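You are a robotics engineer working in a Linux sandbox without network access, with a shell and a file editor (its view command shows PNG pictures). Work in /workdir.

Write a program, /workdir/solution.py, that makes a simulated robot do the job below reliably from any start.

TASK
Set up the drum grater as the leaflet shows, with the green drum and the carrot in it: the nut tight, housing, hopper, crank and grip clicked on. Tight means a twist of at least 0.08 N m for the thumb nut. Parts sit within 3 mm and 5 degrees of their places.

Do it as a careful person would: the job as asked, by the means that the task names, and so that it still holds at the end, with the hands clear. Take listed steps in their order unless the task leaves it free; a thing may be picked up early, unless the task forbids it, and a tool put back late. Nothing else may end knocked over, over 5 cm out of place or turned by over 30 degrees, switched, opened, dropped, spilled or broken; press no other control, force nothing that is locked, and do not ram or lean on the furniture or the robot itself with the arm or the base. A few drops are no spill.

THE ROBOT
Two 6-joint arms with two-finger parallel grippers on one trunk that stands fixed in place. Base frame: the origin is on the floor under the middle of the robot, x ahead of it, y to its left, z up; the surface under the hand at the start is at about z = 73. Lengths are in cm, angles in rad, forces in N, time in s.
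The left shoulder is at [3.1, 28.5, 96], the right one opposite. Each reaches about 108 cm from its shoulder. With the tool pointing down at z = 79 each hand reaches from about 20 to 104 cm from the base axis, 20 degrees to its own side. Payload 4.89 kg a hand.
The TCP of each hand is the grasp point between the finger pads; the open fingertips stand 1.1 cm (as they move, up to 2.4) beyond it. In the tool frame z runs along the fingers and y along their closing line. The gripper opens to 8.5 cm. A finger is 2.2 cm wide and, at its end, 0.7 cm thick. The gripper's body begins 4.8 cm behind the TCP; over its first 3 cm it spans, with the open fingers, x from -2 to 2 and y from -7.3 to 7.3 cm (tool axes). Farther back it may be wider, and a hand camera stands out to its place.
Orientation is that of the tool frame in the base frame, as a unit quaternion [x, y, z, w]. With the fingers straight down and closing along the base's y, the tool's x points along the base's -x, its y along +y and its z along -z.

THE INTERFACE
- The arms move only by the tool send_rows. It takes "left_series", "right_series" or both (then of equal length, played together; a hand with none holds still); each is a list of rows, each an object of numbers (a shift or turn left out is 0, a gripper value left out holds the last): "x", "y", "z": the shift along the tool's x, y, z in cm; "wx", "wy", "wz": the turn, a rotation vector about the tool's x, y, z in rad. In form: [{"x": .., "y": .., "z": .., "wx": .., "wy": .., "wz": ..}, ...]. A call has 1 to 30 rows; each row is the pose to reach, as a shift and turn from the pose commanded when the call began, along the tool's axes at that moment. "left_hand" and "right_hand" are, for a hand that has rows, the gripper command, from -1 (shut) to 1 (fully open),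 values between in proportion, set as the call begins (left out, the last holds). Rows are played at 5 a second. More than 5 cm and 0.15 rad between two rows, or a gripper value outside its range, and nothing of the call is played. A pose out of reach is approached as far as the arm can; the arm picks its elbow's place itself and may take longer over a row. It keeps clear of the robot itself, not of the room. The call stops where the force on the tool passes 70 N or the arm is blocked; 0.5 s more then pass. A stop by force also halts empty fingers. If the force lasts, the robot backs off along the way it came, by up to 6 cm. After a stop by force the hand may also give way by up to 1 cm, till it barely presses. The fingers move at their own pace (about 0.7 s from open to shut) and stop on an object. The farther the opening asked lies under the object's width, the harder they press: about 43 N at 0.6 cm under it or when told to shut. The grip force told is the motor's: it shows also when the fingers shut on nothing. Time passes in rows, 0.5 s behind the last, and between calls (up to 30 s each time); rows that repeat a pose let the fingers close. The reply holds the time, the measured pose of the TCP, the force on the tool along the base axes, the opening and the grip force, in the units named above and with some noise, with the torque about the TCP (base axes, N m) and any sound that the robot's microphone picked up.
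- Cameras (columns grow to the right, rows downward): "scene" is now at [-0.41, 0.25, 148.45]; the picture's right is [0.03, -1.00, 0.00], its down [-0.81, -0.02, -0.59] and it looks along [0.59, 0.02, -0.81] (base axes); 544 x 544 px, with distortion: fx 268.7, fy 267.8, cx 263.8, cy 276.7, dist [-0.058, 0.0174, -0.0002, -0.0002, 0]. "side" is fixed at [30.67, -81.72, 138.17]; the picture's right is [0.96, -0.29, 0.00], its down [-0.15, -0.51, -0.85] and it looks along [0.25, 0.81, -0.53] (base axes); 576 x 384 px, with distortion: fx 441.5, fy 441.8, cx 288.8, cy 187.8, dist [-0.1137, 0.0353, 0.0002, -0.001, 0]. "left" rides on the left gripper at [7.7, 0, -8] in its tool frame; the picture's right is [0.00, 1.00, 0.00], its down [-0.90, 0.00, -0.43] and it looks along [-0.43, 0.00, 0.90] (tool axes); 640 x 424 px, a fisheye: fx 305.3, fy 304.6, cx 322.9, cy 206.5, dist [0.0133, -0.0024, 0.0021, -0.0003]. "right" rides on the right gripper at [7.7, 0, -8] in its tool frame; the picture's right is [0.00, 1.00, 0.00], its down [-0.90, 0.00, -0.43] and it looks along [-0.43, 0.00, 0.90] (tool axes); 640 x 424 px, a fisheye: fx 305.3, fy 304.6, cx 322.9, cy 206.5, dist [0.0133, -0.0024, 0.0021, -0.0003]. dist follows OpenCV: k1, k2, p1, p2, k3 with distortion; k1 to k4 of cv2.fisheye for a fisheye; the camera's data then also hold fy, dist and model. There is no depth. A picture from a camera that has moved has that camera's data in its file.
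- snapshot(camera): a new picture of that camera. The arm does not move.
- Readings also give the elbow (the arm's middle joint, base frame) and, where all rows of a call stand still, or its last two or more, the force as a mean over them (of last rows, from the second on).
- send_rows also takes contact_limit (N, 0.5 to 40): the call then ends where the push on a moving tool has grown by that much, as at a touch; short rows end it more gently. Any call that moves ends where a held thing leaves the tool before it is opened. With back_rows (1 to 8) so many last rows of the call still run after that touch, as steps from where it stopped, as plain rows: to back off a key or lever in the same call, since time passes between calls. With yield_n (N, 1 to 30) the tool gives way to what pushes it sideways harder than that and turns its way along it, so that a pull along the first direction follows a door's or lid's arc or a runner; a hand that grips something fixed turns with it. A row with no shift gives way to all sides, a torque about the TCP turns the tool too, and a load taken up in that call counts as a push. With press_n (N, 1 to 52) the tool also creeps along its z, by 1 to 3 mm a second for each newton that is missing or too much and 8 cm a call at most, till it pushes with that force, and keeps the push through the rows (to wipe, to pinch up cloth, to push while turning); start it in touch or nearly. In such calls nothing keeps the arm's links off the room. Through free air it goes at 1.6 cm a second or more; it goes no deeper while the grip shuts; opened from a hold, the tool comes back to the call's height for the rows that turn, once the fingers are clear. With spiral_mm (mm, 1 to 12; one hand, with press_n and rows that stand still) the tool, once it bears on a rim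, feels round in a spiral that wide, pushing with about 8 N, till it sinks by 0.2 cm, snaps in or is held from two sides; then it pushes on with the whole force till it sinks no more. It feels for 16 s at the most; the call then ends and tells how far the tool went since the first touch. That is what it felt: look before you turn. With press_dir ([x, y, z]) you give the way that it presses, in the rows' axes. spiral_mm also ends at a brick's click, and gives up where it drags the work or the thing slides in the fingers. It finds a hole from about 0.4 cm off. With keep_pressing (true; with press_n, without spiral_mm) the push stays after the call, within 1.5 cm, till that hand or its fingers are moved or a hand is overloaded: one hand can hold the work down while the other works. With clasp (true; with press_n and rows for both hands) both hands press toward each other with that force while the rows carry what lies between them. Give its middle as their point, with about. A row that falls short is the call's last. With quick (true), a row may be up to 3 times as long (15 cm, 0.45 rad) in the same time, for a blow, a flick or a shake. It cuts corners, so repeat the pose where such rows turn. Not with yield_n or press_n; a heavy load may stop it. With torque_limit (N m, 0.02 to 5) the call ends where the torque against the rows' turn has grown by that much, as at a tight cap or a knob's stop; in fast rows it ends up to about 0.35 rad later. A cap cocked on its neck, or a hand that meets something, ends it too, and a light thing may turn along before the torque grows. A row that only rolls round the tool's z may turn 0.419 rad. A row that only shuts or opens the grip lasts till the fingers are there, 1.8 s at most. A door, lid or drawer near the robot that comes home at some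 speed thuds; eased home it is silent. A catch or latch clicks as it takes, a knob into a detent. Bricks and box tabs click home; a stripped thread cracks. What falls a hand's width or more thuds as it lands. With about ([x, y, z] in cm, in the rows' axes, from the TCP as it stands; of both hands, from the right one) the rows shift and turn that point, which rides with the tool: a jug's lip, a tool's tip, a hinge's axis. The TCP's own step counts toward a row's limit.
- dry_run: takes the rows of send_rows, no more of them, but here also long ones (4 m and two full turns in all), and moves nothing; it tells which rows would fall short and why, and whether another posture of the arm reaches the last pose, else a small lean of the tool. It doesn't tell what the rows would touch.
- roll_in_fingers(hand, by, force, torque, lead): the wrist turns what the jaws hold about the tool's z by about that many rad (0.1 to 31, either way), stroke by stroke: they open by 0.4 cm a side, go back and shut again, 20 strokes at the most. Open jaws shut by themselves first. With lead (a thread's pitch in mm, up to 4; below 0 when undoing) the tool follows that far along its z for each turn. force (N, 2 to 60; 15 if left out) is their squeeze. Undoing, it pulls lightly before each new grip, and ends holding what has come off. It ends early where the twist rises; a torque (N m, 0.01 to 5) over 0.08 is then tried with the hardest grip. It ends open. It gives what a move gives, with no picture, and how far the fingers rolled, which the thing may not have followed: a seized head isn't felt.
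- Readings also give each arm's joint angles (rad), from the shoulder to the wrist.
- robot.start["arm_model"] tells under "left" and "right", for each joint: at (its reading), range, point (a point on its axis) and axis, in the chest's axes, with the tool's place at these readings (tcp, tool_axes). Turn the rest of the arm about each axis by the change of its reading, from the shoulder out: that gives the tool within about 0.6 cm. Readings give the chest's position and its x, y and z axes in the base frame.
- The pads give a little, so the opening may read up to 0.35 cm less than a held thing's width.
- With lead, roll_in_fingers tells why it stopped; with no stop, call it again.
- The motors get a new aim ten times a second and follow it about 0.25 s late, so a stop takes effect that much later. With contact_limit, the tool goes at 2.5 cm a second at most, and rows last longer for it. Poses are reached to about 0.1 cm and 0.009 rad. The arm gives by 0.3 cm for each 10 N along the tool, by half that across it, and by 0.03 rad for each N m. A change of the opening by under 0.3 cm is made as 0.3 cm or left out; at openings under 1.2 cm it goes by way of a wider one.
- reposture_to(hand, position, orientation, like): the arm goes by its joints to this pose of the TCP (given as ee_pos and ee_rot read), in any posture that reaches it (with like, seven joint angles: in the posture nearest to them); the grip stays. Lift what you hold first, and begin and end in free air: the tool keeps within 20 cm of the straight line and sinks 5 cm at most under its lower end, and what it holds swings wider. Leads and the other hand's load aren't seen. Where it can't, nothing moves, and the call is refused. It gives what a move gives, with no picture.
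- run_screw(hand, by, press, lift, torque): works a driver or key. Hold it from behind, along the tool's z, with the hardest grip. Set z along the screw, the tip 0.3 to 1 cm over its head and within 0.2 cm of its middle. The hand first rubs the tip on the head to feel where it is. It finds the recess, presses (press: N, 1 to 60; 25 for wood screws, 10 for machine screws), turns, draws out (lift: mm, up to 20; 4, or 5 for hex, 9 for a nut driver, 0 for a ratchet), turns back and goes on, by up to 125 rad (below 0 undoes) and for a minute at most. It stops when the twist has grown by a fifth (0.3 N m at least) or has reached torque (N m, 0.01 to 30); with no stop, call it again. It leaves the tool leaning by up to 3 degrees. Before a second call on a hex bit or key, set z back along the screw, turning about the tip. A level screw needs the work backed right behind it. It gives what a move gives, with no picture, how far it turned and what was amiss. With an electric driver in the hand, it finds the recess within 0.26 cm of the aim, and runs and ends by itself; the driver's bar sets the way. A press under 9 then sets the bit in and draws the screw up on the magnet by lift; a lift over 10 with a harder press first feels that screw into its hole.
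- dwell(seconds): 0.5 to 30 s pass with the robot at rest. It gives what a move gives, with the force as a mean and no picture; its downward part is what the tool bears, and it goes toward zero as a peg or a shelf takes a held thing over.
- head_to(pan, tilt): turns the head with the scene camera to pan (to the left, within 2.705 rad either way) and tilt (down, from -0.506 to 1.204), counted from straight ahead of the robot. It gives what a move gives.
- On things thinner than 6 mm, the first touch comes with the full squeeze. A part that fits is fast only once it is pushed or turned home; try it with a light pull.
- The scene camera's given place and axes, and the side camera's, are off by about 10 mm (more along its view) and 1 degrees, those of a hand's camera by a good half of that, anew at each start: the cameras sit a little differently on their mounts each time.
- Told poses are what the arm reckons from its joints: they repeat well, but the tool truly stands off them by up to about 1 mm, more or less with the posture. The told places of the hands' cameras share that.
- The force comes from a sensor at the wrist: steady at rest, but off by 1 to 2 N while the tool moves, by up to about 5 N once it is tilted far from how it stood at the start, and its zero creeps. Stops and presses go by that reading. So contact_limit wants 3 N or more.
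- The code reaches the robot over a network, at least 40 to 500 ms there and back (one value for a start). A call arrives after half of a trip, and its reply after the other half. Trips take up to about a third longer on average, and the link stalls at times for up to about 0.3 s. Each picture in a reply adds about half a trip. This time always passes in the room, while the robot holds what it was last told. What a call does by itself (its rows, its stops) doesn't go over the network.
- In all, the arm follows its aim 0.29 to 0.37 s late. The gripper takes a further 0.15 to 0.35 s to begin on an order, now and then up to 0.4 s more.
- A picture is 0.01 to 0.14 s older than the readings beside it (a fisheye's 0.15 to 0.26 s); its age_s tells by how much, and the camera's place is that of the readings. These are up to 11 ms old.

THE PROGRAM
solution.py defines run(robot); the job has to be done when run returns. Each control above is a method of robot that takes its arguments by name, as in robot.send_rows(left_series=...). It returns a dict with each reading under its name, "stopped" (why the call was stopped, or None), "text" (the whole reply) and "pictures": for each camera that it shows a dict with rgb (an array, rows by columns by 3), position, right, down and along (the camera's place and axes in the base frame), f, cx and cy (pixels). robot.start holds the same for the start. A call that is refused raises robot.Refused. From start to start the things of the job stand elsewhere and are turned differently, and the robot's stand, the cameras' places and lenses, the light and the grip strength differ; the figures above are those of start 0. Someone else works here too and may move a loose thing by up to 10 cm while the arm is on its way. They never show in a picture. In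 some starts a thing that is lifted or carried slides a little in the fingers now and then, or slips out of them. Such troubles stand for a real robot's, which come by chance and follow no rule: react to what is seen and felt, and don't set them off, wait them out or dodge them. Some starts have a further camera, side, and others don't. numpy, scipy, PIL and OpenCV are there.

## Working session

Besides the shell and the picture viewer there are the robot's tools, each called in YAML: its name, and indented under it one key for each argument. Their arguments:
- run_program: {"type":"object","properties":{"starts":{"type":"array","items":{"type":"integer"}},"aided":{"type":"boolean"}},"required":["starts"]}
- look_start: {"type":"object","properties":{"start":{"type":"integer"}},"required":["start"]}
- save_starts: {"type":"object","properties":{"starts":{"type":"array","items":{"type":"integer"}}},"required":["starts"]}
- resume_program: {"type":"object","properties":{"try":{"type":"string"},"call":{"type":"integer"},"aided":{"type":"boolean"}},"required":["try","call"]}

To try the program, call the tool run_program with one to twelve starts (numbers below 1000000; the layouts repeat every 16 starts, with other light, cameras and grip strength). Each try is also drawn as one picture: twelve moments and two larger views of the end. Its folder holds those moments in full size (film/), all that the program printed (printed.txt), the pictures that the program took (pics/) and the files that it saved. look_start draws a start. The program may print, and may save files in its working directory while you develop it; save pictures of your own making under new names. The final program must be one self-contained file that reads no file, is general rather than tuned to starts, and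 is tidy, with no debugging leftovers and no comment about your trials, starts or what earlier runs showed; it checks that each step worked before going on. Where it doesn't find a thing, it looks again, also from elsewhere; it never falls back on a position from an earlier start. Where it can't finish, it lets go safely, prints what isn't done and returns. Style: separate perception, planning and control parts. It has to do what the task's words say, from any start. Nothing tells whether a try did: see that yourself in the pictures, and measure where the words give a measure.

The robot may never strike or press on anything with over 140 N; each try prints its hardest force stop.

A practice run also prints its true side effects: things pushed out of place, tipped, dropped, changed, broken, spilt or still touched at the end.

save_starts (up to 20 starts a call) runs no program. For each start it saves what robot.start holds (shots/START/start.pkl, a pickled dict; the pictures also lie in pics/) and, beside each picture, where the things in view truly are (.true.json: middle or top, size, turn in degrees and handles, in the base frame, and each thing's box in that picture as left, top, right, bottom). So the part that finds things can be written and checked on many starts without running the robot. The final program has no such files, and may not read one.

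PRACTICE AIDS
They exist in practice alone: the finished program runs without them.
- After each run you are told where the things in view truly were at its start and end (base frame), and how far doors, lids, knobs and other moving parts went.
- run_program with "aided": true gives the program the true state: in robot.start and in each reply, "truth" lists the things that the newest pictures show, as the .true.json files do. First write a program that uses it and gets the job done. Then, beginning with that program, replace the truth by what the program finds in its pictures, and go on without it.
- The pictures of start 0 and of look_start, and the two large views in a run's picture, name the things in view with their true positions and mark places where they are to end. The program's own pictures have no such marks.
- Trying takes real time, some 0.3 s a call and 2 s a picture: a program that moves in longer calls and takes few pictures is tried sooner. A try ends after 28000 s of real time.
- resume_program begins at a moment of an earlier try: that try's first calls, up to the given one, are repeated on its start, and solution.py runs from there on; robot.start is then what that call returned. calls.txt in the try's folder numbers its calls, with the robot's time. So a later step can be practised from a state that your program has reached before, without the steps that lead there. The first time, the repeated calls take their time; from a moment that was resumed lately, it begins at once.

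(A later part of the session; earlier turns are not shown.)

```bash
cd /workdir; cat src/20_view.py src/24_fit.py
```

```text
# ---------------------------------------------------------------- perception

MOUNT = pose(axes([-0.4295, 0, 0.9031], Y), [7.695, 0, -7.93])   # a hand's camera in its tool frame


class Mount:
    """Where a camera truly sits, relative to the place that is told for it."""

    def __init__(self):
        self.error = np.eye(4)


class View:
    """One picture, with the geometry of its camera."""

    def __init__(self, picture, mount, gap=None):
        self.rgb = np.asarray(picture['rgb'], np.uint8)
        self.told = pose(axes(picture['along'], np.asarray(picture['right'], float)), picture['position'])
        self.mount = mount
        self.focal = np.array([picture['f'], picture.get('fy', picture['f'])], float)
        self.middle = np.array([picture['cx'], picture['cy']], float)
        self.dist = np.concatenate([np.ravel(picture.get('dist', [])), np.zeros(5)])
        self.fisheye = picture.get('model') == 'fisheye'
        self.smooth = cv2.GaussianBlur(self.rgb.astype(np.float32), (0, 0), 0.7)
        self.usable = np.zeros(self.rgb.shape[:2], np.uint8)
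        self.usable[3:-3, 3:-3] = 1
        self.white = np.ones(3, np.float32) * np.percentile(self.smooth.mean(axis=2), 75)
        self._edge_maps, self._colour_maps = {}, None
        if gap is not None:
            self._mask_gripper(gap)

    def _mask_gripper(self, gap):
        rows, columns = np.indices(self.usable.shape)
        covered = (np.hypot(columns - self.middle[0], rows - self.middle[1]) > 1.06 * self.focal[0]).astype(np.uint8)
        lattice = np.array(list(itertools.product((-1, 0, 1), repeat=3)), float)
        to_camera = inverse(MOUNT @ self.mount.error)
        for T, size in gripper_boxes(gap)[:9]:
            outline = cv2.convexHull(np.round(self.pixels(carry(to_camera @ T, lattice * size))).astype(np.int32))
            cv2.fillConvexPoly(covered, outline, 1)
        self.usable[cv2.dilate(covered, np.ones((5, 5), np.uint8)) > 0] = 0

    @property
    def camera(self):
        return self.told @ self.mount.error

    @property
    def tool(self):
        return self.told @ inverse(MOUNT)

    def pixels(self, local):
        """Where points given in the camera's frame show; those behind it fall far outside."""
        k = self.dist
        depth = np.maximum(local[..., 2:], 1e-3)
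        flat = local[..., :2] / depth
        r2 = np.minimum(np.sum(flat * flat, axis=-1, keepdims=True), 1e6 if self.fisheye else 3.0)
        if self.fisheye:
            r = np.sqrt(r2) + 1e-9
            a = np.arctan(r)
            a2 = a * a
            flat = flat * (a / r * (1 + a2 * (k[0] + a2 * (k[1] + a2 * (k[2] + a2 * k[3])))))
        else:
            flat = flat * (1 + r2 * (k[0] + r2 * (k[1] + r2 * k[4])))
        return flat * self.focal + self.middle

    def project(self, points):
        return self.pixels(carry(inverse(self.camera), points))

    def shows(self, pixels):
        height, width = self.usable.shape
        columns = np.clip(np.round(pixels[..., 0]), 0, width - 1).astype(int)
        rows = np.clip(np.round(pixels[..., 1]), 0, height - 1).astype(int)
        return self.usable[rows, columns] > 0

    def steps(self, pixels, normals, reach):
        """How strongly the colour changes along each normal, in half-pixel steps."""
        offsets = np.arange(-reach - 0.5, reach + 0.75, 0.5)
        along = normals[:, ::-1] * [1, -1]
        lines = pixels[:, None] + offsets[None, :, None] * normals[:, None]
        profile = 0
        for side in (-1.2, 0, 1.2):
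            where = (lines + side * along[:, None]).astype(np.float32)
            profile = profile + cv2.remap(self.smooth, where, None, cv2.INTER_LINEAR, borderMode=cv2.BORDER_REPLICATE)
        return offsets[1:-1], np.linalg.norm(profile[:, 2:] - profile[:, :-2], axis=2) / 3

    def balance(self, points):
        """Takes the colour of the grey board, seen at these points, for white."""
        pixels = self.project(points)
        pixels = np.round(pixels[self.shows(pixels)]).astype(int)
        colours = self.smooth[pixels[:, 1], pixels[:, 0]]
        colours = colours[(np.ptp(colours, axis=1) < 0.35 * colours.max(axis=1)) & (colours.max(axis=1) > 50)]
        if len(colours) >= 12:
            self.white, self._colour_maps = np.median(colours, axis=0), None

    def colour_maps(self):
        """For each colour of the parts, how well each pixel has it (0 to 1)."""
        if self._colour_maps is None:
            hue, saturation, value = cv2.split(cv2.cvtColor((self.smooth / self.white).astype(np.float32), cv2.COLOR_RGB2HSV))
            hue = (hue + 60) % 360 - 60

            def band(x, *corners):
                return np.interp(x, corners, (0, 1, 1, 0)).astype(np.float32)

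            lit = band(value, 0.08, 0.16, 9, 10)
            self._colour_maps = np.stack([
                band(hue, -25, -15, 9, 15) * band(saturation, 0.25, 0.42, 2, 3) * lit,
                band(hue, 75, 95, 165, 185) * band(saturation, 0.15, 0.3, 2, 3) * lit,
                band(hue, 33, 40, 60, 70) * band(saturation, 0.5, 0.65, 2, 3) * lit,
                band(hue, 8, 14, 36, 44) * band(saturation, 0.55, 0.7, 2, 3) * lit,
                band(value, -2, -1, 0.42, 0.62) * band(saturation * value, -2, -1, 0.09, 0.16),
                band(hue, 12, 20, 42, 52) * band(saturation, 0.2, 0.32, 0.7, 0.82) * lit,
                band(saturation, -2, -1, 0.22, 0.34) * band(value, 0.25, 0.42, 9, 10),
                np.ones_like(hue)])
        return self._colour_maps

    def edge_maps(self, spread):
        """For eight directions, how clearly an edge of that direction runs within some pixels."""
        if spread not in self._edge_maps:
            image = cv2.GaussianBlur(self.smooth, (0, 0), 0.6)
            gx, gy = (cv2.Sobel(image, cv2.CV_32F, *order, scale=1 / 8) for order in ((1, 0), (0, 1)))
            xx, xy, yy = (cv2.GaussianBlur(np.sum(a * b, axis=2), (0, 0), 0.7) for a, b in ((gx, gx), (gx, gy), (gy, gy)))
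            energy = xx + yy
            window = np.ones((2 * spread + 1,) * 2, np.uint8)
            maps = []
            for a in np.arange(8) * np.pi / 8:
                aligned = np.maximum(0, -((xx - yy) * np.cos(2 * a) + 2 * xy * np.sin(2 * a)) / (energy + 1e-6))
                found = cv2.dilate((aligned ** 2 * energy / (energy + 6.0 ** 2) * self.usable).astype(np.float32), window)
                found = cv2.blur(found, (spread | 1,) * 2)
                clutter = cv2.blur(found, (8 * spread + 9,) * 2)
                maps.append(np.where(self.usable > 0, np.clip(found - 0.6 * clutter, 0, 1), 0.2))
            self._edge_maps[spread] = (np.stack(maps) * 255).astype(np.uint8)
        return self._edge_maps[spread]


class Trace:
    """The edges of a shape at a pose in one view, and the picture's edges near them."""

    def __init__(self, shape, T, view, reach, blockers=()):
        camera = view.camera
        self.index, self.weights = shape.seen_edges(carry(inverse(T), camera[:3, 3]))
        self.points = carry(T, shape.edge_points[self.index])
        keep = view.shows(view.project(self.points))
        for other, where in blockers:
            back = inverse(where)
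            keep[keep] = ~other.hides(carry(back, camera[:3, 3]), carry(back, self.points[keep]))
        self.share = self.weights[keep].sum() / max(self.weights.sum(), 1e-9)
        self.index, self.weights, self.points = self.index[keep], self.weights[keep], self.points[keep]
        self.local = carry(inverse(camera), self.points)
        self.pixels = view.pixels(self.local)
        motion = np.stack([view.pixels(self.local + 1e-3 * d) - self.pixels for d in (X, Y, Z)], axis=2) / 1e-3
        ways = shape.edge_ways[self.index] @ (camera[:3, :3].T @ T[:3, :3]).T
        tangents = np.einsum('ijk,ik->ij', motion, ways)
        size = np.linalg.norm(tangents, axis=1) + 1e-9
        self.normals = tangents[:, ::-1] * [1, -1] / size[:, None]
        self.weights = self.weights * np.minimum(1, size / np.linalg.norm(motion[:, 0], axis=1))
        self.slopes = np.einsum('ij,ijk->ik', self.normals, motion)
        self.gaps = self.strength = np.zeros((len(self.index), 1))
        if len(self.index):
            offsets, steps = view.steps(self.pixels, self.normals, reach)
            before, here, after = steps[:, :-2], steps[:, 1:-1], steps[:, 2:]
            peak = (here >= before) & (here > after)
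            self.gaps = offsets[1:-1] + 0.25 * (after - before) / np.maximum(2 * here - before - after, 1e-6) * peak
            self.strength = peak * here ** 2 / (here ** 2 + 8.0 ** 2)

    def match(self, blur):
        """For each point the distance to its likeliest edge in pixels, and how well that fits."""
        fit = self.strength * np.exp(-0.5 * (self.gaps / blur) ** 2)
        best = fit.argmax(axis=1)
        rows = np.arange(len(fit))
        return self.gaps[rows, best], fit[rows, best]


def stiffness(shifts, turns, R=np.eye(3)):
    """The weight of a pose that is known within these spreads along and about the axes of R."""
    W = np.zeros((6, 6))
    W[:3, :3] = R @ np.diag(np.ones(3) / np.square(shifts)) @ R.T
    W[3:, 3:] = R @ np.diag(np.ones(3) / np.square(turns)) @ R.T
    return W


LOOSE = stiffness(3.0, 1.0)
ROUGH = (10, 8, 6, 5, 4, 3, 3, 2, 2, 1.5, 1.5, 1, 1, 1)   # by how many pixels edges may be off, step by step
COARSE, FINE = (5, 4, 3, 2.5, 2, 1.5, 1.2, 1, 1), (2.5, 2, 1.5, 1.2, 1, 1)


def offset(T, goal, point):
    """The shift of a point of the part, and the turn, that take pose T to the goal."""
    return np.concatenate([carry(goal, point) - carry(T, point), rotation_vector(goal @ inverse(T))])


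def refine(shape, T, views, blurs=COARSE, prior=LOOSE, blockers=(), expected=None, calibrate=False, pivot=None):
    """Moves a pose until the shape's edges lie on the edges in the views.

    The prior draws it to the expected pose. With calibrate, the cameras' mounts are fitted too."""
    expected = T if expected is None else expected
    pivot = shape.centre if pivot is None else pivot
    mounts = list({id(v.mount): v.mount for v in views}.values()) if calibrate else []
    size = 6 + 6 * len(mounts)
    for blur in blurs:
        centre = carry(T, pivot)
        H, g = np.zeros((size, size)), np.zeros(size)
        H[:6, :6], g[:6] = prior + stiffness(1.0, 0.3), prior @ offset(T, expected, pivot)
        for i, mount in enumerate(mounts):
            at = slice(6 + 6 * i, 12 + 6 * i)
            H[at, at] = stiffness((0.35, 0.35, 1.0), 0.008)
            g[at] = H[at, at] @ offset(mount.error, np.eye(4), np.zeros(3))
        for view in views:
            trace = Trace(shape, T, view, int(2.5 * blur + 1), blockers)
            gaps, fit = trace.match(blur)
            slopes = trace.slopes @ view.camera[:3, :3].T
            J = np.zeros((len(gaps), size))
            J[:, :6] = np.hstack([slopes, np.cross(trace.points - centre, slopes)])
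            if calibrate:
                first = 6 + 6 * mounts.index(view.mount)
                J[:, first:first + 6] = -np.hstack([trace.slopes, np.cross(trace.local, trace.slopes)])
            weights = trace.weights * fit / (2.5 * blur) ** 2
            H += J.T @ (J * weights[:, None])
            g += J.T @ (weights * gaps)
        step = np.linalg.solve(H, g)
        T = shift(step[:3]) @ turn(step[3:6], centre) @ T
        for i, mount in enumerate(mounts):
            mount.error = mount.error @ shift(step[6 + 6 * i:9 + 6 * i]) @ turn(step[9 + 6 * i:12 + 6 * i])
    return T


def quality(shape, T, views, blockers=()):
    """How well the views bear a pose out, from 0 to about 0.8; a true one gets 0.45 or more."""
    total, count = 0.0, 0.0
    for view in views:
        trace = Trace(shape, T, view, 3, blockers)
        if trace.share < 0.12:
            continue
        edges = np.average(trace.match(1.0)[1], weights=trace.weights + 1e-9)
        eye = view.camera[:3, 3]
        faces = shape.seen_faces(carry(inverse(T), eye))
        points = carry(T, shape.face_points[faces])
        keep = view.shows(view.project(points))
        for blocker, where in blockers:
            keep[keep] = ~blocker.hides(carry(inverse(where), eye), carry(inverse(where), points[keep]))
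        columns, rows = np.round(view.project(points[keep])).astype(int).T
        colours = shape.face_colours[faces[keep]]
        agree = view.colour_maps()[colours, rows, columns][colours != ANY]
        colour = (agree.sum() + 2) / (len(agree) + 2)
        total += trace.share * edges * min(1.0, colour / 0.8)
        count += trace.share
    return total / max(count, min(0.3 * len(views), 0.8), 1e-9)


def best_views(views, point, count):
    """The nearest views that show a point."""
    seen = [v for v in views if v.shows(v.project(point + 1.5 * np.array([X, -X, Y, -Y, 0 * X]))).sum() >= 3]
    return sorted(seen, key=lambda v: np.linalg.norm(v.camera[:3, 3] - point))[:count]


def search(shape, views, rotations, middles, offsets, step):
    """Scores for the shape in each rotation, with its middle at that one of middles plus each offset."""
    scores = np.zeros((len(rotations), len(offsets)), np.float32)
    middle = middles.mean(axis=0)
    for view in views:
        eye = view.camera[:3, 3]
        towards = np.einsum('kji,kj->ki', rotations, eye - middles)
        sketches = [shape.sketch(d) for d in (towards @ DIRECTIONS.T).argmax(axis=1)]
        edges, faces = (np.array(column) for column in zip(*sketches))

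        def seen_at(points):
            return view.project((points - shape.centre) @ rotations.transpose(0, 2, 1) + middles[:, None])

        height, width = view.usable.shape
        moves = np.round(view.project(middle + offsets) - view.project(middle)).astype(np.int32)

        def gather(maps, layers, pixels):
            pixels = np.round(np.clip(pixels, 0, [width - 1, height - 1])).astype(np.int32)
            starts = (layers.astype(np.int32) * height + pixels[..., 1]) * width + pixels[..., 0]
            total = np.zeros(scores.shape, np.float32)
            for column in starts.T:
                total += maps.take(column[:, None] + (moves[:, 1] * width + moves[:, 0]), mode='clip')
            return total / starts.shape[1]

        pixels = seen_at(shape.edge_points[edges])
        ways = seen_at(shape.edge_points[edges] + 0.01 * shape.edge_ways[edges]) - pixels
        bins = np.round(np.arctan2(ways[..., 1], ways[..., 0]) / (np.pi / 8)).astype(int) % 8
        spread = 0.5 * step * view.focal[0] / np.linalg.norm(eye - middle)
        maps = view.edge_maps(min((1, 2, 4, 7), key=lambda s: abs(s - spread)))
        colour = gather(view.colour_maps(), shape.face_colours[faces], seen_at(shape.face_points[faces]))
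        scores += gather(maps, bins, pixels) / 255 * np.minimum(1, 0.1 + colour)
    return scores / len(views)


def grid_step(shape):
    return float(np.clip(0.13 * shape.radius, 0.35, 1.5))


def attitudes(name, anyhow=False):
    """The rotations in which a part may lie: at rest with any heading, or propped up anyhow."""
    shape = SHAPES[name]
    fine = min(1.3 * grid_step(shape) / shape.radius, 20 * DEG)
    ups = RESTS[name]
    if anyhow:
        ups = sphere(int(4 * np.pi / (1.3 * fine) ** 2))
        if shape.folds == ROUND:
            ups = [np.array([np.sin(a), 0, np.cos(a)]) for a in np.linspace(0, np.pi, int(np.pi / fine) + 1)]
        elif shape.folds > 1:
            ups = ups[np.abs(np.arctan2(ups[:, 1], ups[:, 0])) <= np.pi / shape.folds]
    rotations = []
    for up in ups:
        sweep = 2 * np.pi / (shape.folds if abs(up[2]) > 0.999 else 1)
        level = turn(swing(up, Z) if up[2] > -0.999 else X * np.pi)[:3, :3]
        rotations += [turn(Z * a)[:3, :3] @ level for a in np.arange(0, sweep, fine * (1.3 if anyhow else 1))]
    return np.array(rotations)


def alike(name, A, B, distance, angle):
    """Whether two poses put a part in the same place, apart from turns that leave it looking the same."""
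    shape = SHAPES[name]
    if np.linalg.norm(carry(A, shape.centre) - carry(B, shape.centre)) > distance:
        return False
    return apart(A, nearest_twin(name, B, A))[1] < angle


def roll_to(T, like):
    """The turn about its own z axis that brings a pose nearest to another."""
    R = T[:3, :3].T @ like[:3, :3]
    return float(np.arctan2(R[1, 0] - R[0, 1], R[0, 0] + R[1, 1]))


def nearest_twin(name, T, like):
    """Of the poses that look like T, the one that is turned least from another pose."""
    folds, angle = SHAPES[name].folds, roll_to(T, like)
    return T @ turn(Z * (angle if folds == ROUND else np.round(angle * folds / (2 * np.pi)) * 2 * np.pi / folds))


def candidates(name, views, spots, tile, levels, anyhow=False, count=6):
    """The likeliest poses of a part on square tiles around the spots; levels gives the ground at a spot."""
    shape, rotations = SHAPES[name], attitudes(name, anyhow)
    step = grid_step(shape)
    line = np.arange(-tile / 2, tile / 2, step) + step / 2
    offsets = np.array([(x, y, 0) for x in line for y in line])
    rise = -((shape.corners - shape.centre) @ rotations[:, 2].T).min(axis=0)
    colour = shape.face_colours.min()
    found = []
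    for spot in spots:
        heights = levels(spot)
        near = best_views(views, np.array([*spot, heights[0] + np.median(rise)]), 3)
        if not near or not worth_searching(near[0], colour, np.array([*spot, heights[0] + 1]), tile + shape.radius):
            continue
        for height in heights + ([heights[0] + RESTING_ON[name]] if name in RESTING_ON else []):
            middles = np.column_stack([np.tile(spot, (len(rise), 1)), height + rise])
            scores = search(shape, near, rotations, middles, offsets, step)
            for k in np.argsort(-scores.max(axis=1))[:4]:
                middle = middles[k] + offsets[scores[k].argmax()]
                found.append((scores[k].max(), height, pose(rotations[k], middle - rotations[k] @ shape.centre)))
    kept = []
    for _, height, T in sorted(found, key=lambda f: -f[0])[:30 * count]:
        if len(kept) < count and not any(h == height and alike(name, T, K, 1.0 + step, 28 * DEG) for h, K in kept):
            kept.append((height, T))
    return [T for _, T in kept]


def worth_searching(view, colour, point, size):
    """Whether anything of this colour shows around a point."""
    column, row = view.project(point)
    reach = 0.7 * size * view.focal[0] / np.linalg.norm(view.camera[:3, 3] - point)
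    patch = view.colour_maps()[colour, max(0, int(row - reach)):max(0, int(row + reach)) + 1,
                               max(0, int(column - reach)):max(0, int(column + reach)) + 1]
    return patch.sum() > 12


def settle(name, guesses, views, blockers=(), prior=LOOSE):
    """Refines each guess; gives (quality, pose), the best first."""
    shape, results = SHAPES[name], []
    for T in guesses:
        near = best_views(views, carry(T, shape.centre), 4)
        around = in_the_way(blockers, near, carry(T, shape.centre), shape.radius)
        T = refine(shape, T, near, COARSE, prior, around)
        results.append((quality(shape, T, near, around), T))
    return sorted(results, key=lambda r: -r[0])


def in_the_way(blockers, views, point, radius):
    """The blockers that come near a line of sight to a point."""
    def near(shape, T, eye):
        centre = carry(T, shape.centre)
        share = np.clip((centre - eye) @ (point - eye) / np.sum((point - eye) ** 2), 0, 1)
        return np.linalg.norm(eye + share * (point - eye) - centre) < shape.radius + radius

    return [(shape, T) for shape, T in blockers if any(near(shape, T, v.camera[:3, 3]) for v in views)]


def board_points(board):
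    grid = np.array(list(itertools.product(np.linspace(-0.95, 0.95, 30), np.linspace(-0.9, 0.9, 14), (0,))))
    return carry(board, grid * [*BOARD_HALF, 0] + [*BOARD_MIDDLE, 0])
```

```bash
cd /workdir; cat src/40_kin.py src/42_world.py src/44_grasp.py
```

```text
# ---------------------------------------------------------------- planning

HANDS = ('left', 'right')


def other(hand):
    return HANDS[hand == 'left']


class Arm:
    """The kinematics of one six-joint arm. The left arm is the right one's mirror image."""

    def __init__(self, start, hand):
        model = start['arm_model'][hand]
        used = [0, 1, 3, 4, 5, 6]
        self.mirror = np.array([1.0, 1.0 if hand == 'right' else -1.0, 1.0])
        points = np.array(model['point'])[used] * self.mirror
        across = np.array([-np.sin(model['at'][0]), np.cos(model['at'][0]), 0])
        self.base = points[0] + np.array(start['chest position']) * self.mirror
        self.upper, self.fore = (np.linalg.norm(np.cross(points[i + 1] - points[i], across)) for i in (1, 2))
        self.aside = (points[4] - points[0]) @ across
        tcp, tool_z = np.array(model['tcp']) * self.mirror, np.array(model['tool_axes'][2]) * self.mirror
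        self.hand = (tcp - points[4]) @ tool_z
        self.wrist = np.linalg.norm(tcp - self.hand * tool_z - points[4])
        self.low, self.high = np.array(model['range'])[used].T

    def forward(self, q):
        """For rows of joint angles, the tool's poses and the points where the links meet."""
        q = np.atleast_2d(q)
        c, s = np.cos(q[:, 0]), np.sin(q[:, 0])
        ahead, across = np.column_stack([c, s, 0 * c]), np.column_stack([-s, c, 0 * c])

        def leaning(angle):
            return ahead * np.sin(angle)[:, None] + Z * np.cos(angle)[:, None]

        elbow = self.base + self.upper * leaning(q[:, 1])
        end = elbow + self.fore * leaning(q[:, 1] + q[:, 2])
        link = leaning(q[:, 1] + q[:, 2] - q[:, 3] + np.pi / 2)
        first = end + self.aside * across
        second = first + self.wrist * link
        z = across * np.cos(q[:, 4:5]) + np.cross(across, link) * np.sin(q[:, 4:5])
        x = -link * np.cos(q[:, 5:6]) - np.cross(z, link) * np.sin(q[:, 5:6])
        T = np.zeros((len(q), 4, 4))
        T[:, :3, 0], T[:, :3, 2], T[:, :3, 3] = x * self.mirror, z * self.mirror, (second + self.hand * z) * self.mirror
        T[:, :3, 1], T[:, 3, 3] = np.cross(T[:, :3, 2], T[:, :3, 0]), 1
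        return T, np.stack([self.base + 0 * elbow, elbow, end, first, second], axis=1) * self.mirror

    def solve(self, T, wrist=1):
        """Joint angles for tool poses, with the wrist bent either way (1 or -1); NaN if out of reach."""
        T = np.reshape(T, (-1, 4, 4))
        x, z = T[:, :3, 0] * self.mirror, T[:, :3, 2] * self.mirror
        second = T[:, :3, 3] * self.mirror - self.hand * z - self.base
        with np.errstate(invalid='ignore', divide='ignore'):
            pan = np.arctan2(second[:, 1], second[:, 0]) - np.arcsin(self.aside / np.hypot(second[:, 0], second[:, 1]))
            c, s = np.cos(pan), np.sin(pan)
            ahead, across = np.column_stack([c, s, 0 * c]), np.column_stack([-s, c, 0 * c])
            link = np.cross(z, across)
            link *= wrist / np.linalg.norm(link, axis=1, keepdims=True)
            first = second - self.wrist * link
            out, up = np.sum(first * ahead, axis=1), first[:, 2]
            elbow = np.arccos((out ** 2 + up ** 2 - self.upper ** 2 - self.fore ** 2) / (2 * self.upper * self.fore))
            lift = np.arctan2(out, up) - np.arctan2(self.fore * np.sin(elbow), self.upper + self.fore * np.cos(elbow))
            pitch = lift + elbow - np.arctan2(-link[:, 2], np.sum(link * ahead, axis=1))
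            pitch = (pitch - self.low[3]) % (2 * np.pi) + self.low[3]
            bend = wrist * np.arccos(np.clip(np.sum(z * across, axis=1), -1, 1))
            roll = np.arctan2(-np.sum(x * np.cross(z, link), axis=1), -np.sum(x * link, axis=1))
            q = np.column_stack([pan, lift, elbow, pitch, bend, roll])
            spare = np.array([0.05, 0.05, 0.2, 0.05, 0.05, 0.05])
            q[~np.all((q > self.low + spare) & (q < self.high - spare), axis=1)] = np.nan
        return q


TABLE_HEIGHT = 73.0
PARKED = {hand: pose(axes(-Z, -X), (42, 44 * side, 106)) for hand, side in zip(HANDS, (1, -1))}


class World:
    """What is known about where things are."""

    def __init__(self, start):
        self.arms = {hand: Arm(start, hand) for hand in HANDS}
        self.joints, self.tools, self.gaps = {}, {}, {}
        self.held = {hand: None for hand in HANDS}   # (name, the part's pose in the tool frame)
        self.steadying = False                       # whether the left hand holds the drum still in the housing
        self.poses = {}
        self.fitted = ['stand']
        self.level = TABLE_HEIGHT + BOARD_THICK
        self.board = None                            # the stand's first pose, which tells where the board lies

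    @property
    def stand(self):
        return self.poses['stand']

    def busy(self, hand):
        return bool(self.held[hand]) or hand == 'left' and self.steadying

    def holder(self, name):
        return next((hand for hand, held in self.held.items() if held and held[0] == name), None)

    def posed(self, hold):
        """A copy of the world in which a hand has a hold."""
        world = copy.copy(self)
        world.joints = {**self.joints, hold.hand: self.arms[hold.hand].solve(hold.tool)[0]}
        world.gaps = {**self.gaps, hold.hand: hold.grasp.width}
        return world

    def off_board(self, points):
        """How far points lie outside the board's outline; below zero on the board."""
        return (np.abs(carry(inverse(self.board), points)[..., :2] - BOARD_MIDDLE) - BOARD_HALF).max(axis=-1)

    def off_plate(self, points):
        """The same for the stand's plate."""
        return (np.abs(carry(inverse(self.stand), points)[..., :2] - PLATE_MIDDLE) - PLATE_HALF).max(axis=-1)

    def ground(self, points):
        """The height of the board, the table or the robot's trunk under points."""
        if self.board is None:
            return np.full(points.shape[:-1], self.level + 10)
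        height = self.level - BOARD_THICK * (self.off_board(points) > 0.25)
        return np.where(points[..., 0] < 20, 81.0, height)

    def levels(self, spot, reach):
        """The heights on which a thing within reach of a spot may lie."""
        point = np.array([*spot, self.level])
        outside = self.off_board(point)
        return [self.level + rise for rise, near in ((0, outside < reach), (-BOARD_THICK, outside > -reach),
                                                     (PLATE_TOP, self.off_plate(point) < reach / 2)) if near]

    def things(self, without=()):
        """(shape, pose) of everything that is not in a hand."""
        return [(SHAPES[name.split(':')[0]], T) for name, T in self.poses.items() if name not in without]

    def racks(self):
        return [name for name in self.poses if ':' in name]

    def blockers(self, *names):
        """(shape, pose) of the things whose form is known well enough to tell what they hide of some parts."""
        carried = [(SHAPES[held[0]], self.tools[hand] @ held[1]) for hand, held in self.held.items() if held and held[0] not in names]
        return self.things([*names, 'pot', *self.racks()]) + carried

    def where(self, name):
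        """The pose of a part, whether it lies somewhere or is in a hand."""
        hand = self.holder(name)
        return self.tools[hand] @ self.held[hand][1] if hand else self.poses[name]

    def move(self, name, T):
        """Notes a new pose of a part; what is fitted to it goes along."""
        change = T @ inverse(self.poses[name])
        self.poses[name] = T
        for part in self.fitted[1:]:
            if SEATS[part].base == name:
                self.move(part, change @ self.poses[part])


def arm_balls(arm, q):
    """The tool's poses, and balls (centres, radii) that cover the arm up to the gripper, for rows of joint angles."""
    T, points = arm.forward(q)
    base, elbow, end, first, second = points.transpose(1, 0, 2)
    across, link = (first - end) / arm.aside, (second - first) / arm.wrist
    z = T[:, :3, 2]
    chains = [(base + 13.8 * across, elbow + 13.8 * across, 7, 6.2), (elbow, end, 9, 5.0),
              (end - 2 * across, first, 5, 4.2), (first - 2 * link, second, 5, 4.1),
              (second - 3.3 * z, second + 11.5 * z, 7, 4.05)]
    centres = np.stack([a + share * (b - a) for a, b, n, _ in chains for share in np.linspace(0, 1, n)], axis=1)
    return T, centres, np.concatenate([np.full(n, r) for _, _, n, r in chains])


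def box_distance(points, boxes):
    """How far points in the tool frame are from the nearest of some boxes; below zero inside one."""
    nearest = np.full(len(points), np.inf)
    for T, size in boxes:
        out = np.abs((points - T[:3, 3]) @ T[:3, :3]) - size
        nearest = np.minimum(nearest, np.linalg.norm(np.maximum(out, 0), axis=1) + np.minimum(out.max(axis=1), 0))
    return nearest


@functools.lru_cache(maxsize=None)
def gripper_corners(gap):
    return np.concatenate([carry(T, BOX_CORNERS * size) for T, size in gripper_boxes(gap)])


@functools.lru_cache(maxsize=None)
def gripper_skin(gap):
    lattice = np.array(list(itertools.product(np.linspace(-1, 1, 3), np.linspace(-1, 1, 3), np.linspace(-1, 1, 5))))
    return np.concatenate([carry(T, lattice * size) for T, size in gripper_boxes(gap)])


class Space:
    """The room that one arm has, with the other arm as it stands or, if that is empty and may make way, parked."""

    FAR = 4.0

    def __init__(self, world, hand, without=(), making_way=False):
        self.world, self.hand, self.arm = world, hand, world.arms[hand]
        second = other(hand)
        held, joints = world.held[second], world.joints[second]
        if making_way and not world.busy(second):
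            joints = world.arms[second].solve(PARKED[second])
        (T,), (self.balls,), self.radii = arm_balls(world.arms[second], joints)
        clouds = [carry(where, shape.skin) for shape, where in world.things(without)]
        clouds.append(carry(T, gripper_skin(round(world.gaps[second], 1))))
        if held and held[0] not in without:
            clouds.append(carry(T @ held[1], SHAPES[held[0]].skin))
        self.points = np.concatenate(clouds)
        self.tree = cKDTree(self.points)

    def clearance(self, q, gap, load=None):
        """The least distance to anything, for rows of joint angles; the arm's links count 1 cm less.

        A load is (name, pose in the tool frame)."""
        q = np.atleast_2d(q)
        room = np.full(len(q), -1.0)
        valid = np.nonzero(~np.isnan(q).any(axis=1))[0]
        if len(valid):
            room[valid] = self._clearance(q[valid], round(gap, 1), load)
        return room

    def _clearance(self, q, gap, load):
        T, centres, radii = arm_balls(self.arm, q)
        boxes, corners = gripper_boxes(gap), gripper_corners(gap)
        if load:
            skin = SHAPES[load[0]].skin
            carried = carry(load[1], skin[::1 + len(skin) // 150])
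            corners = np.concatenate([corners, carried])
        corners = corners @ T[:, :3, :3].transpose(0, 2, 1) + T[:, None, :3, 3]
        links = np.minimum(self.tree.query(centres, distance_upper_bound=12)[0], centres[..., 2] - self.world.ground(centres))
        room = np.minimum((corners[..., 2] - self.world.ground(corners)).min(axis=1), (links - radii).min(axis=1) - 1)
        rim = corners[:, ::3]
        room = np.minimum(room, self._between(centres, radii, self.balls, self.radii) - 2)
        room = np.minimum(room, self._between(rim, 0, self.balls, self.radii) - 1.5)
        room = np.minimum(room, self._between(rim, 0, centres[:, :19], radii[:19]) - 1)
        room = np.minimum(room, self._between(centres[:, 26:], radii[26:], centres[:, :14], radii[:14]) - 1)
        if load:
            room = np.minimum(room, self.tree.query(corners[:, -len(carried):], distance_upper_bound=self.FAR)[0].min(axis=1))
        for i in np.nonzero(room > 0)[0]:
            near = self.points[self.tree.query_ball_point(carry(T[i], -5.0 * Z), 15)]
            near = (near - T[i, :3, 3]) @ T[i, :3, :3]
            near = near[(np.abs(near[:, 1]) < 10) & (near[:, 2] < 5) & (np.abs(near[:, 0]) < np.where(near[:, 2] < -5.4, 12.5, 4.5))]
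            room[i] = min(room[i], box_distance(near, boxes).min(initial=2.5))
        return np.minimum(room, 2.5)

    def fingers_blocked(self, tools, gap):
        """A quick test that finds most of the tool poses in which a finger lies in something."""
        cores = np.array(list(itertools.product((-0.72, 0.72), (gap / 2 + 0.38, -gap / 2 - 0.38),
                                                fingertip(gap) - np.array([0.38, 1.4, 3.0]))))
        cores = cores @ tools[:, :3, :3].transpose(0, 2, 1) + tools[:, None, :3, 3]
        room = np.minimum(self.tree.query(cores, distance_upper_bound=1)[0], cores[..., 2] - self.world.ground(cores))
        return room.min(axis=1) < 0.42

    @staticmethod
    def _between(centres, radii, others, other_radii):
        gaps = np.linalg.norm(centres[:, :, None] - others[..., None, :, :], axis=3) - other_radii
        return (gaps.min(axis=2) - radii).min(axis=1)

    def along(self, ways, gap, load=None):
        """The least clearance along each of several ways (arrays of tool poses), and the joint angles at their starts."""
        ways = np.asarray(ways)
        q = self.arm.solve(ways).reshape(len(ways), -1, 6)
        steady = np.abs(np.diff(q, axis=1)).max(axis=(1, 2), initial=0) < 0.9
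        room = np.where(steady & ~np.isnan(q).any(axis=(1, 2)), np.inf, -1.0)
        for i in range(q.shape[1]):
            room[room > 0] = np.minimum(room[room > 0], self.clearance(q[room > 0, i], gap, load))
        return room, q[:, 0]


def strain(q):
    """How awkward postures are: a stretched elbow, a wrist near its singular line or its ends."""
    q = np.atleast_2d(q)
    return (3 * np.maximum(0, 0.7 - q[:, 2]) + 2 * np.maximum(0, 0.35 - np.abs(np.sin(q[:, 4])))
            + 0.6 * np.maximum(0, np.abs(q[:, 5]) - 2.2) + 0.3 * np.maximum(0, np.abs(q[:, 3] - 1.8) - 1.4))


def joint_line(arm, a, b, fineness=1.0):
    """Joint angles from a (left out) to b, spaced as the arm's rows may be."""
    count = max(1, int(np.ceil(np.abs(b - a).max() / 0.16 * fineness)))
    while True:
        q = a + np.linspace(0, 1, count + 1)[:, None] * (b - a)
        T = arm.forward(q)[0]
        steps = np.array([apart(A, B) for A, B in zip(T, T[1:])]).max(axis=0) / [4.4, 0.135] * fineness
        if steps.max() <= 1:
            return q[1:]
        count = max(count + 1, int(count * steps.max()))


def plan_path(space, start, goal, gap, load=None, margin=1.2):
    """Postures that lead from start to goal (straight lines in joint space between them), or None."""
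    arm = space.arm
    ends = space.clearance([start, goal], gap, load)
    end_points = arm.forward([start, goal])[0][:, :3, 3]

    def free(a, b):
        q = joint_line(arm, a, b, 2.5)
        away = np.linalg.norm(arm.forward(q)[0][:, None, :3, 3] - end_points, axis=2)
        needed = np.minimum(margin, (ends - 0.1 + 0.2 * away).min(axis=1))
        return all((space.clearance(q[k::3], gap, load) >= needed[k::3]).all() for k in range(min(3, len(q))))

    def ways_out(q):
        T = arm.forward(q)[0][0]
        out = [arm.solve(shift(0, 0, up) @ T @ shift(0, 0, -back))[0]
               for up, back in ((6, 0), (0, 6), (12, 0), (8, 7), (20, 0))]
        return [q] + [o for o in out if not np.isnan(o).any() and free(q, o)]

    if free(start, goal):
        return [goal]
    firsts, lasts = ways_out(start), ways_out(goal)
    pairs = sorted(itertools.product(firsts, lasts), key=lambda p: np.linalg.norm(np.diff([start, *p, goal], axis=0), axis=1).sum())
    for a, b in pairs[1:]:
        if free(a, b):
            return [a, b, goal]
    random = np.random.default_rng(0)
    for spread in np.linspace(0.1, 0.9, 60):
        a, b = firsts[random.integers(len(firsts))], lasts[random.integers(len(lasts))]
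        via = a + random.uniform(0.2, 0.8) * (b - a) + random.normal(0, spread, 6) * [0.4, 0.4, 0.5, 1, 0.6, 1]
        via[1] -= 0.3 * spread
        via = arm.solve(arm.forward(via)[0])[0]
        if space.clearance(via, gap, load)[0] > margin and free(a, via) and free(via, b):
            return [a, via, b, goal]
    return None


def camera_at(point, direction, distance, roll=0.0):
    """The tool pose whose camera looks at a point along a direction, with the tool as upright as it can be."""
    along = unit(direction)
    heading = along - Z * along[2]
    camera = pose(axes(along, np.cross(unit(heading) + Z, along)), point - along * distance)
    return camera @ turn(Z * roll) @ inverse(MOUNT)


def slanted(heading, slant):
    """The downward direction that leans by a slant toward a heading."""
    return np.array([np.cos(heading) * np.sin(slant), np.sin(heading) * np.sin(slant), -np.cos(slant)])


class Grasp:
    """A way to hold a part: the tool's pose in the part's frame, and the part's width between the pads."""

    def __init__(self, tool, width, tilt, cost):
        self.tool, self.width, self.tilt, self.cost = tool, width, tilt, cost

    def opening(self, slack):
        return min(WIDEST, self.width + slack)

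    def resembles(self, grasp):
        return self.width == grasp.width and angle_between(self.tool[:3, 2], grasp.tool[:3, 2]) < 20 * DEG


def pinches(point, closing, approach, width, tilts, depths, cost=0.0, sides=(0.0,)):
    """Grasps at a point, tilted about the closing line, with the fingertips some depth past the point."""
    closing, grasps = unit(closing), []
    for tilt, depth, side, flip in itertools.product(tilts, depths, sides, (1, -1)):
        z = turn(closing * tilt * DEG)[:3, :3] @ unit(approach)
        x = np.cross(closing, z)
        tcp = np.array(point) - z * (fingertip(width) - depth) + x * side * np.sign(tilt)
        if tilt or not side:
            grasps.append(Grasp(pose(axes(z, x * flip), tcp), width, abs(tilt),
                                cost + 0.6 * (1 - depth / depths[0]) + 0.5 * abs(side)))
    return grasps


@functools.lru_cache(maxsize=None)
def grasps_of(name):
    """The grasps of a part, up to turns that leave it the same, in which only the pads touch it."""
    every, half = range(-165, 181, 15), range(-90, 91, 15)
    wall = unit([0.36, 0, 0.93])
    grasps = {
        'bowl': lambda: (pinches([4.02, 0, 3.15], np.cross(Y, wall), -wall, 0.4, (0, 15, -15, 30, -30), (0.9,))
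                         + pinches([0, 0, 0.9], Y, Z, 7.0, (0, 15, -15), (0.5,), 3.0)),
        'housing': lambda: ([g for c in (X, Y) for z in (6.4, 5.0) for g in
                             pinches([0, 0, z], c, -Z, 3.96, range(-135, 136, 15), (1.3, 0.7), 0.2 * (6.4 - z))]
                            + pinches([0.48, 0, -4.2], X, Z, 3.66, range(-120, 121, 15), (0.8,), 1.0)
                            + [g for c in (Y, Z) for x in (-3.3, 3.65) for g in
                               pinches([x, 0, 0], c, -X * np.sign(x), 6.04, range(-90, 91, 30), (1.0,), 1.0)]),
        'drum': lambda: [g for a in np.arange(-45, 45, 7.5) * DEG for c in [np.array([-np.sin(a), np.cos(a), 0])] for g in (
            pinches([0, 0, -0.2], c, np.cross(c, Z), 5.76, (0,), (1.3,))
            + pinches([0, 0, 0.45], c, Z, 5.76, (0, 30, -30, 60, -60), (0.45,), 0.8, (0, 0.6, -0.6))
            + pinches([0, 0, 4.5], c, np.cross(c, Z), 5.18, (0, 30, -30), (1.0,), 1.0))],
        'bush': lambda: (pinches([0, 0, 1.3], Y, -Z, 3.18, every, (0.26,), 0, (0, 0.7, -0.7))
                         + pinches([0, 0, 1.2], Y, -Z, 3.18, every, (0.7,), 0.3)
                         + pinches([0, 0, 0.35], Y, Z, 2.3, (0, 15, -15), (0.3,), 0.5)
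                         + pinches([0, 0, 0.8], Z, -X, 1.59, (0,), (0.9,), 1.0)),
        'crank': lambda: (pinches([0, 0, 0.65], Y, -Z, 1.96, every, (0.42, 0.2), 0, (0, 0.7, -0.7))
                          + pinches([3.4, 0, 0.35], Y, -Z, 0.98, every, (0.2,), 1.5)
                          + pinches([3.4, 0, 0.35], Z, -Y, 0.7, every, (0.4,), 1.5)),
        'nut': lambda: (pinches([0, 0, 0.7], Y, -Z, 2.84, every, (0.4, 0.2), 0, (0, 0.7, -0.7))
                        + pinches([0, 0, 0.87], Z, -X, 1.75, (0,), (0.9,), 1.0)),
        'grip': lambda: pinches([0, 0, 2.0], Y, -Z, 2.14, every, (0.7, 0.35)),
        'hopper': lambda: (pinches([0, 0, 3.4], Y, -Z, 5.8, every, (1.2, 0.7))
                           + pinches([0, 0, 0.6], Y, Z, 4.68, range(-60, 61, 15), (0.5,), 0.5)
                           + pinches([0, 2.58, 3.0], unit([0, 0.956, -0.293]), [0, -0.293, -0.956], 0.35, (0, 20, -20), (0.7,), 1.5)),
        'carrot': lambda: (pinches([0, 0, 2.9], Y, -Z, 2.86, half, (0.6,))
                           + pinches([0, 0, 1.8], Y, -Z, 2.86, every, (0.9, 0.5), 0.5)),
        'pusher': lambda: (pinches([0, 0, 5.3], Y, -Z, 3.18, half, (0.9, 0.5))
                           + [g for c in (Y, X + Y) for g in pinches([0, 0, 7.5], c, -Z, 2.64, (0,), (0.8,), 0.3)]
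                           + pinches([0, 0, 3.3], Y, -Z, 3.18, every, (0.9,), 0.5)),
    }[name]()
    skin = SHAPES[name].skin

    def only_pads(g):
        local = carry(inverse(g.tool), skin)
        return (box_distance(local, gripper_boxes(round(g.width, 1))[4:]).min() > 0.15
                and box_distance(local, gripper_boxes(round(g.opening(1.0), 1))).min() > 0.05)

    return [g for g in grasps if only_pads(g)]


def twins(name):
    folds = SHAPES[name].folds
    return np.array([turn(Z * 2 * np.pi * k / folds) for k in range(folds)])
```

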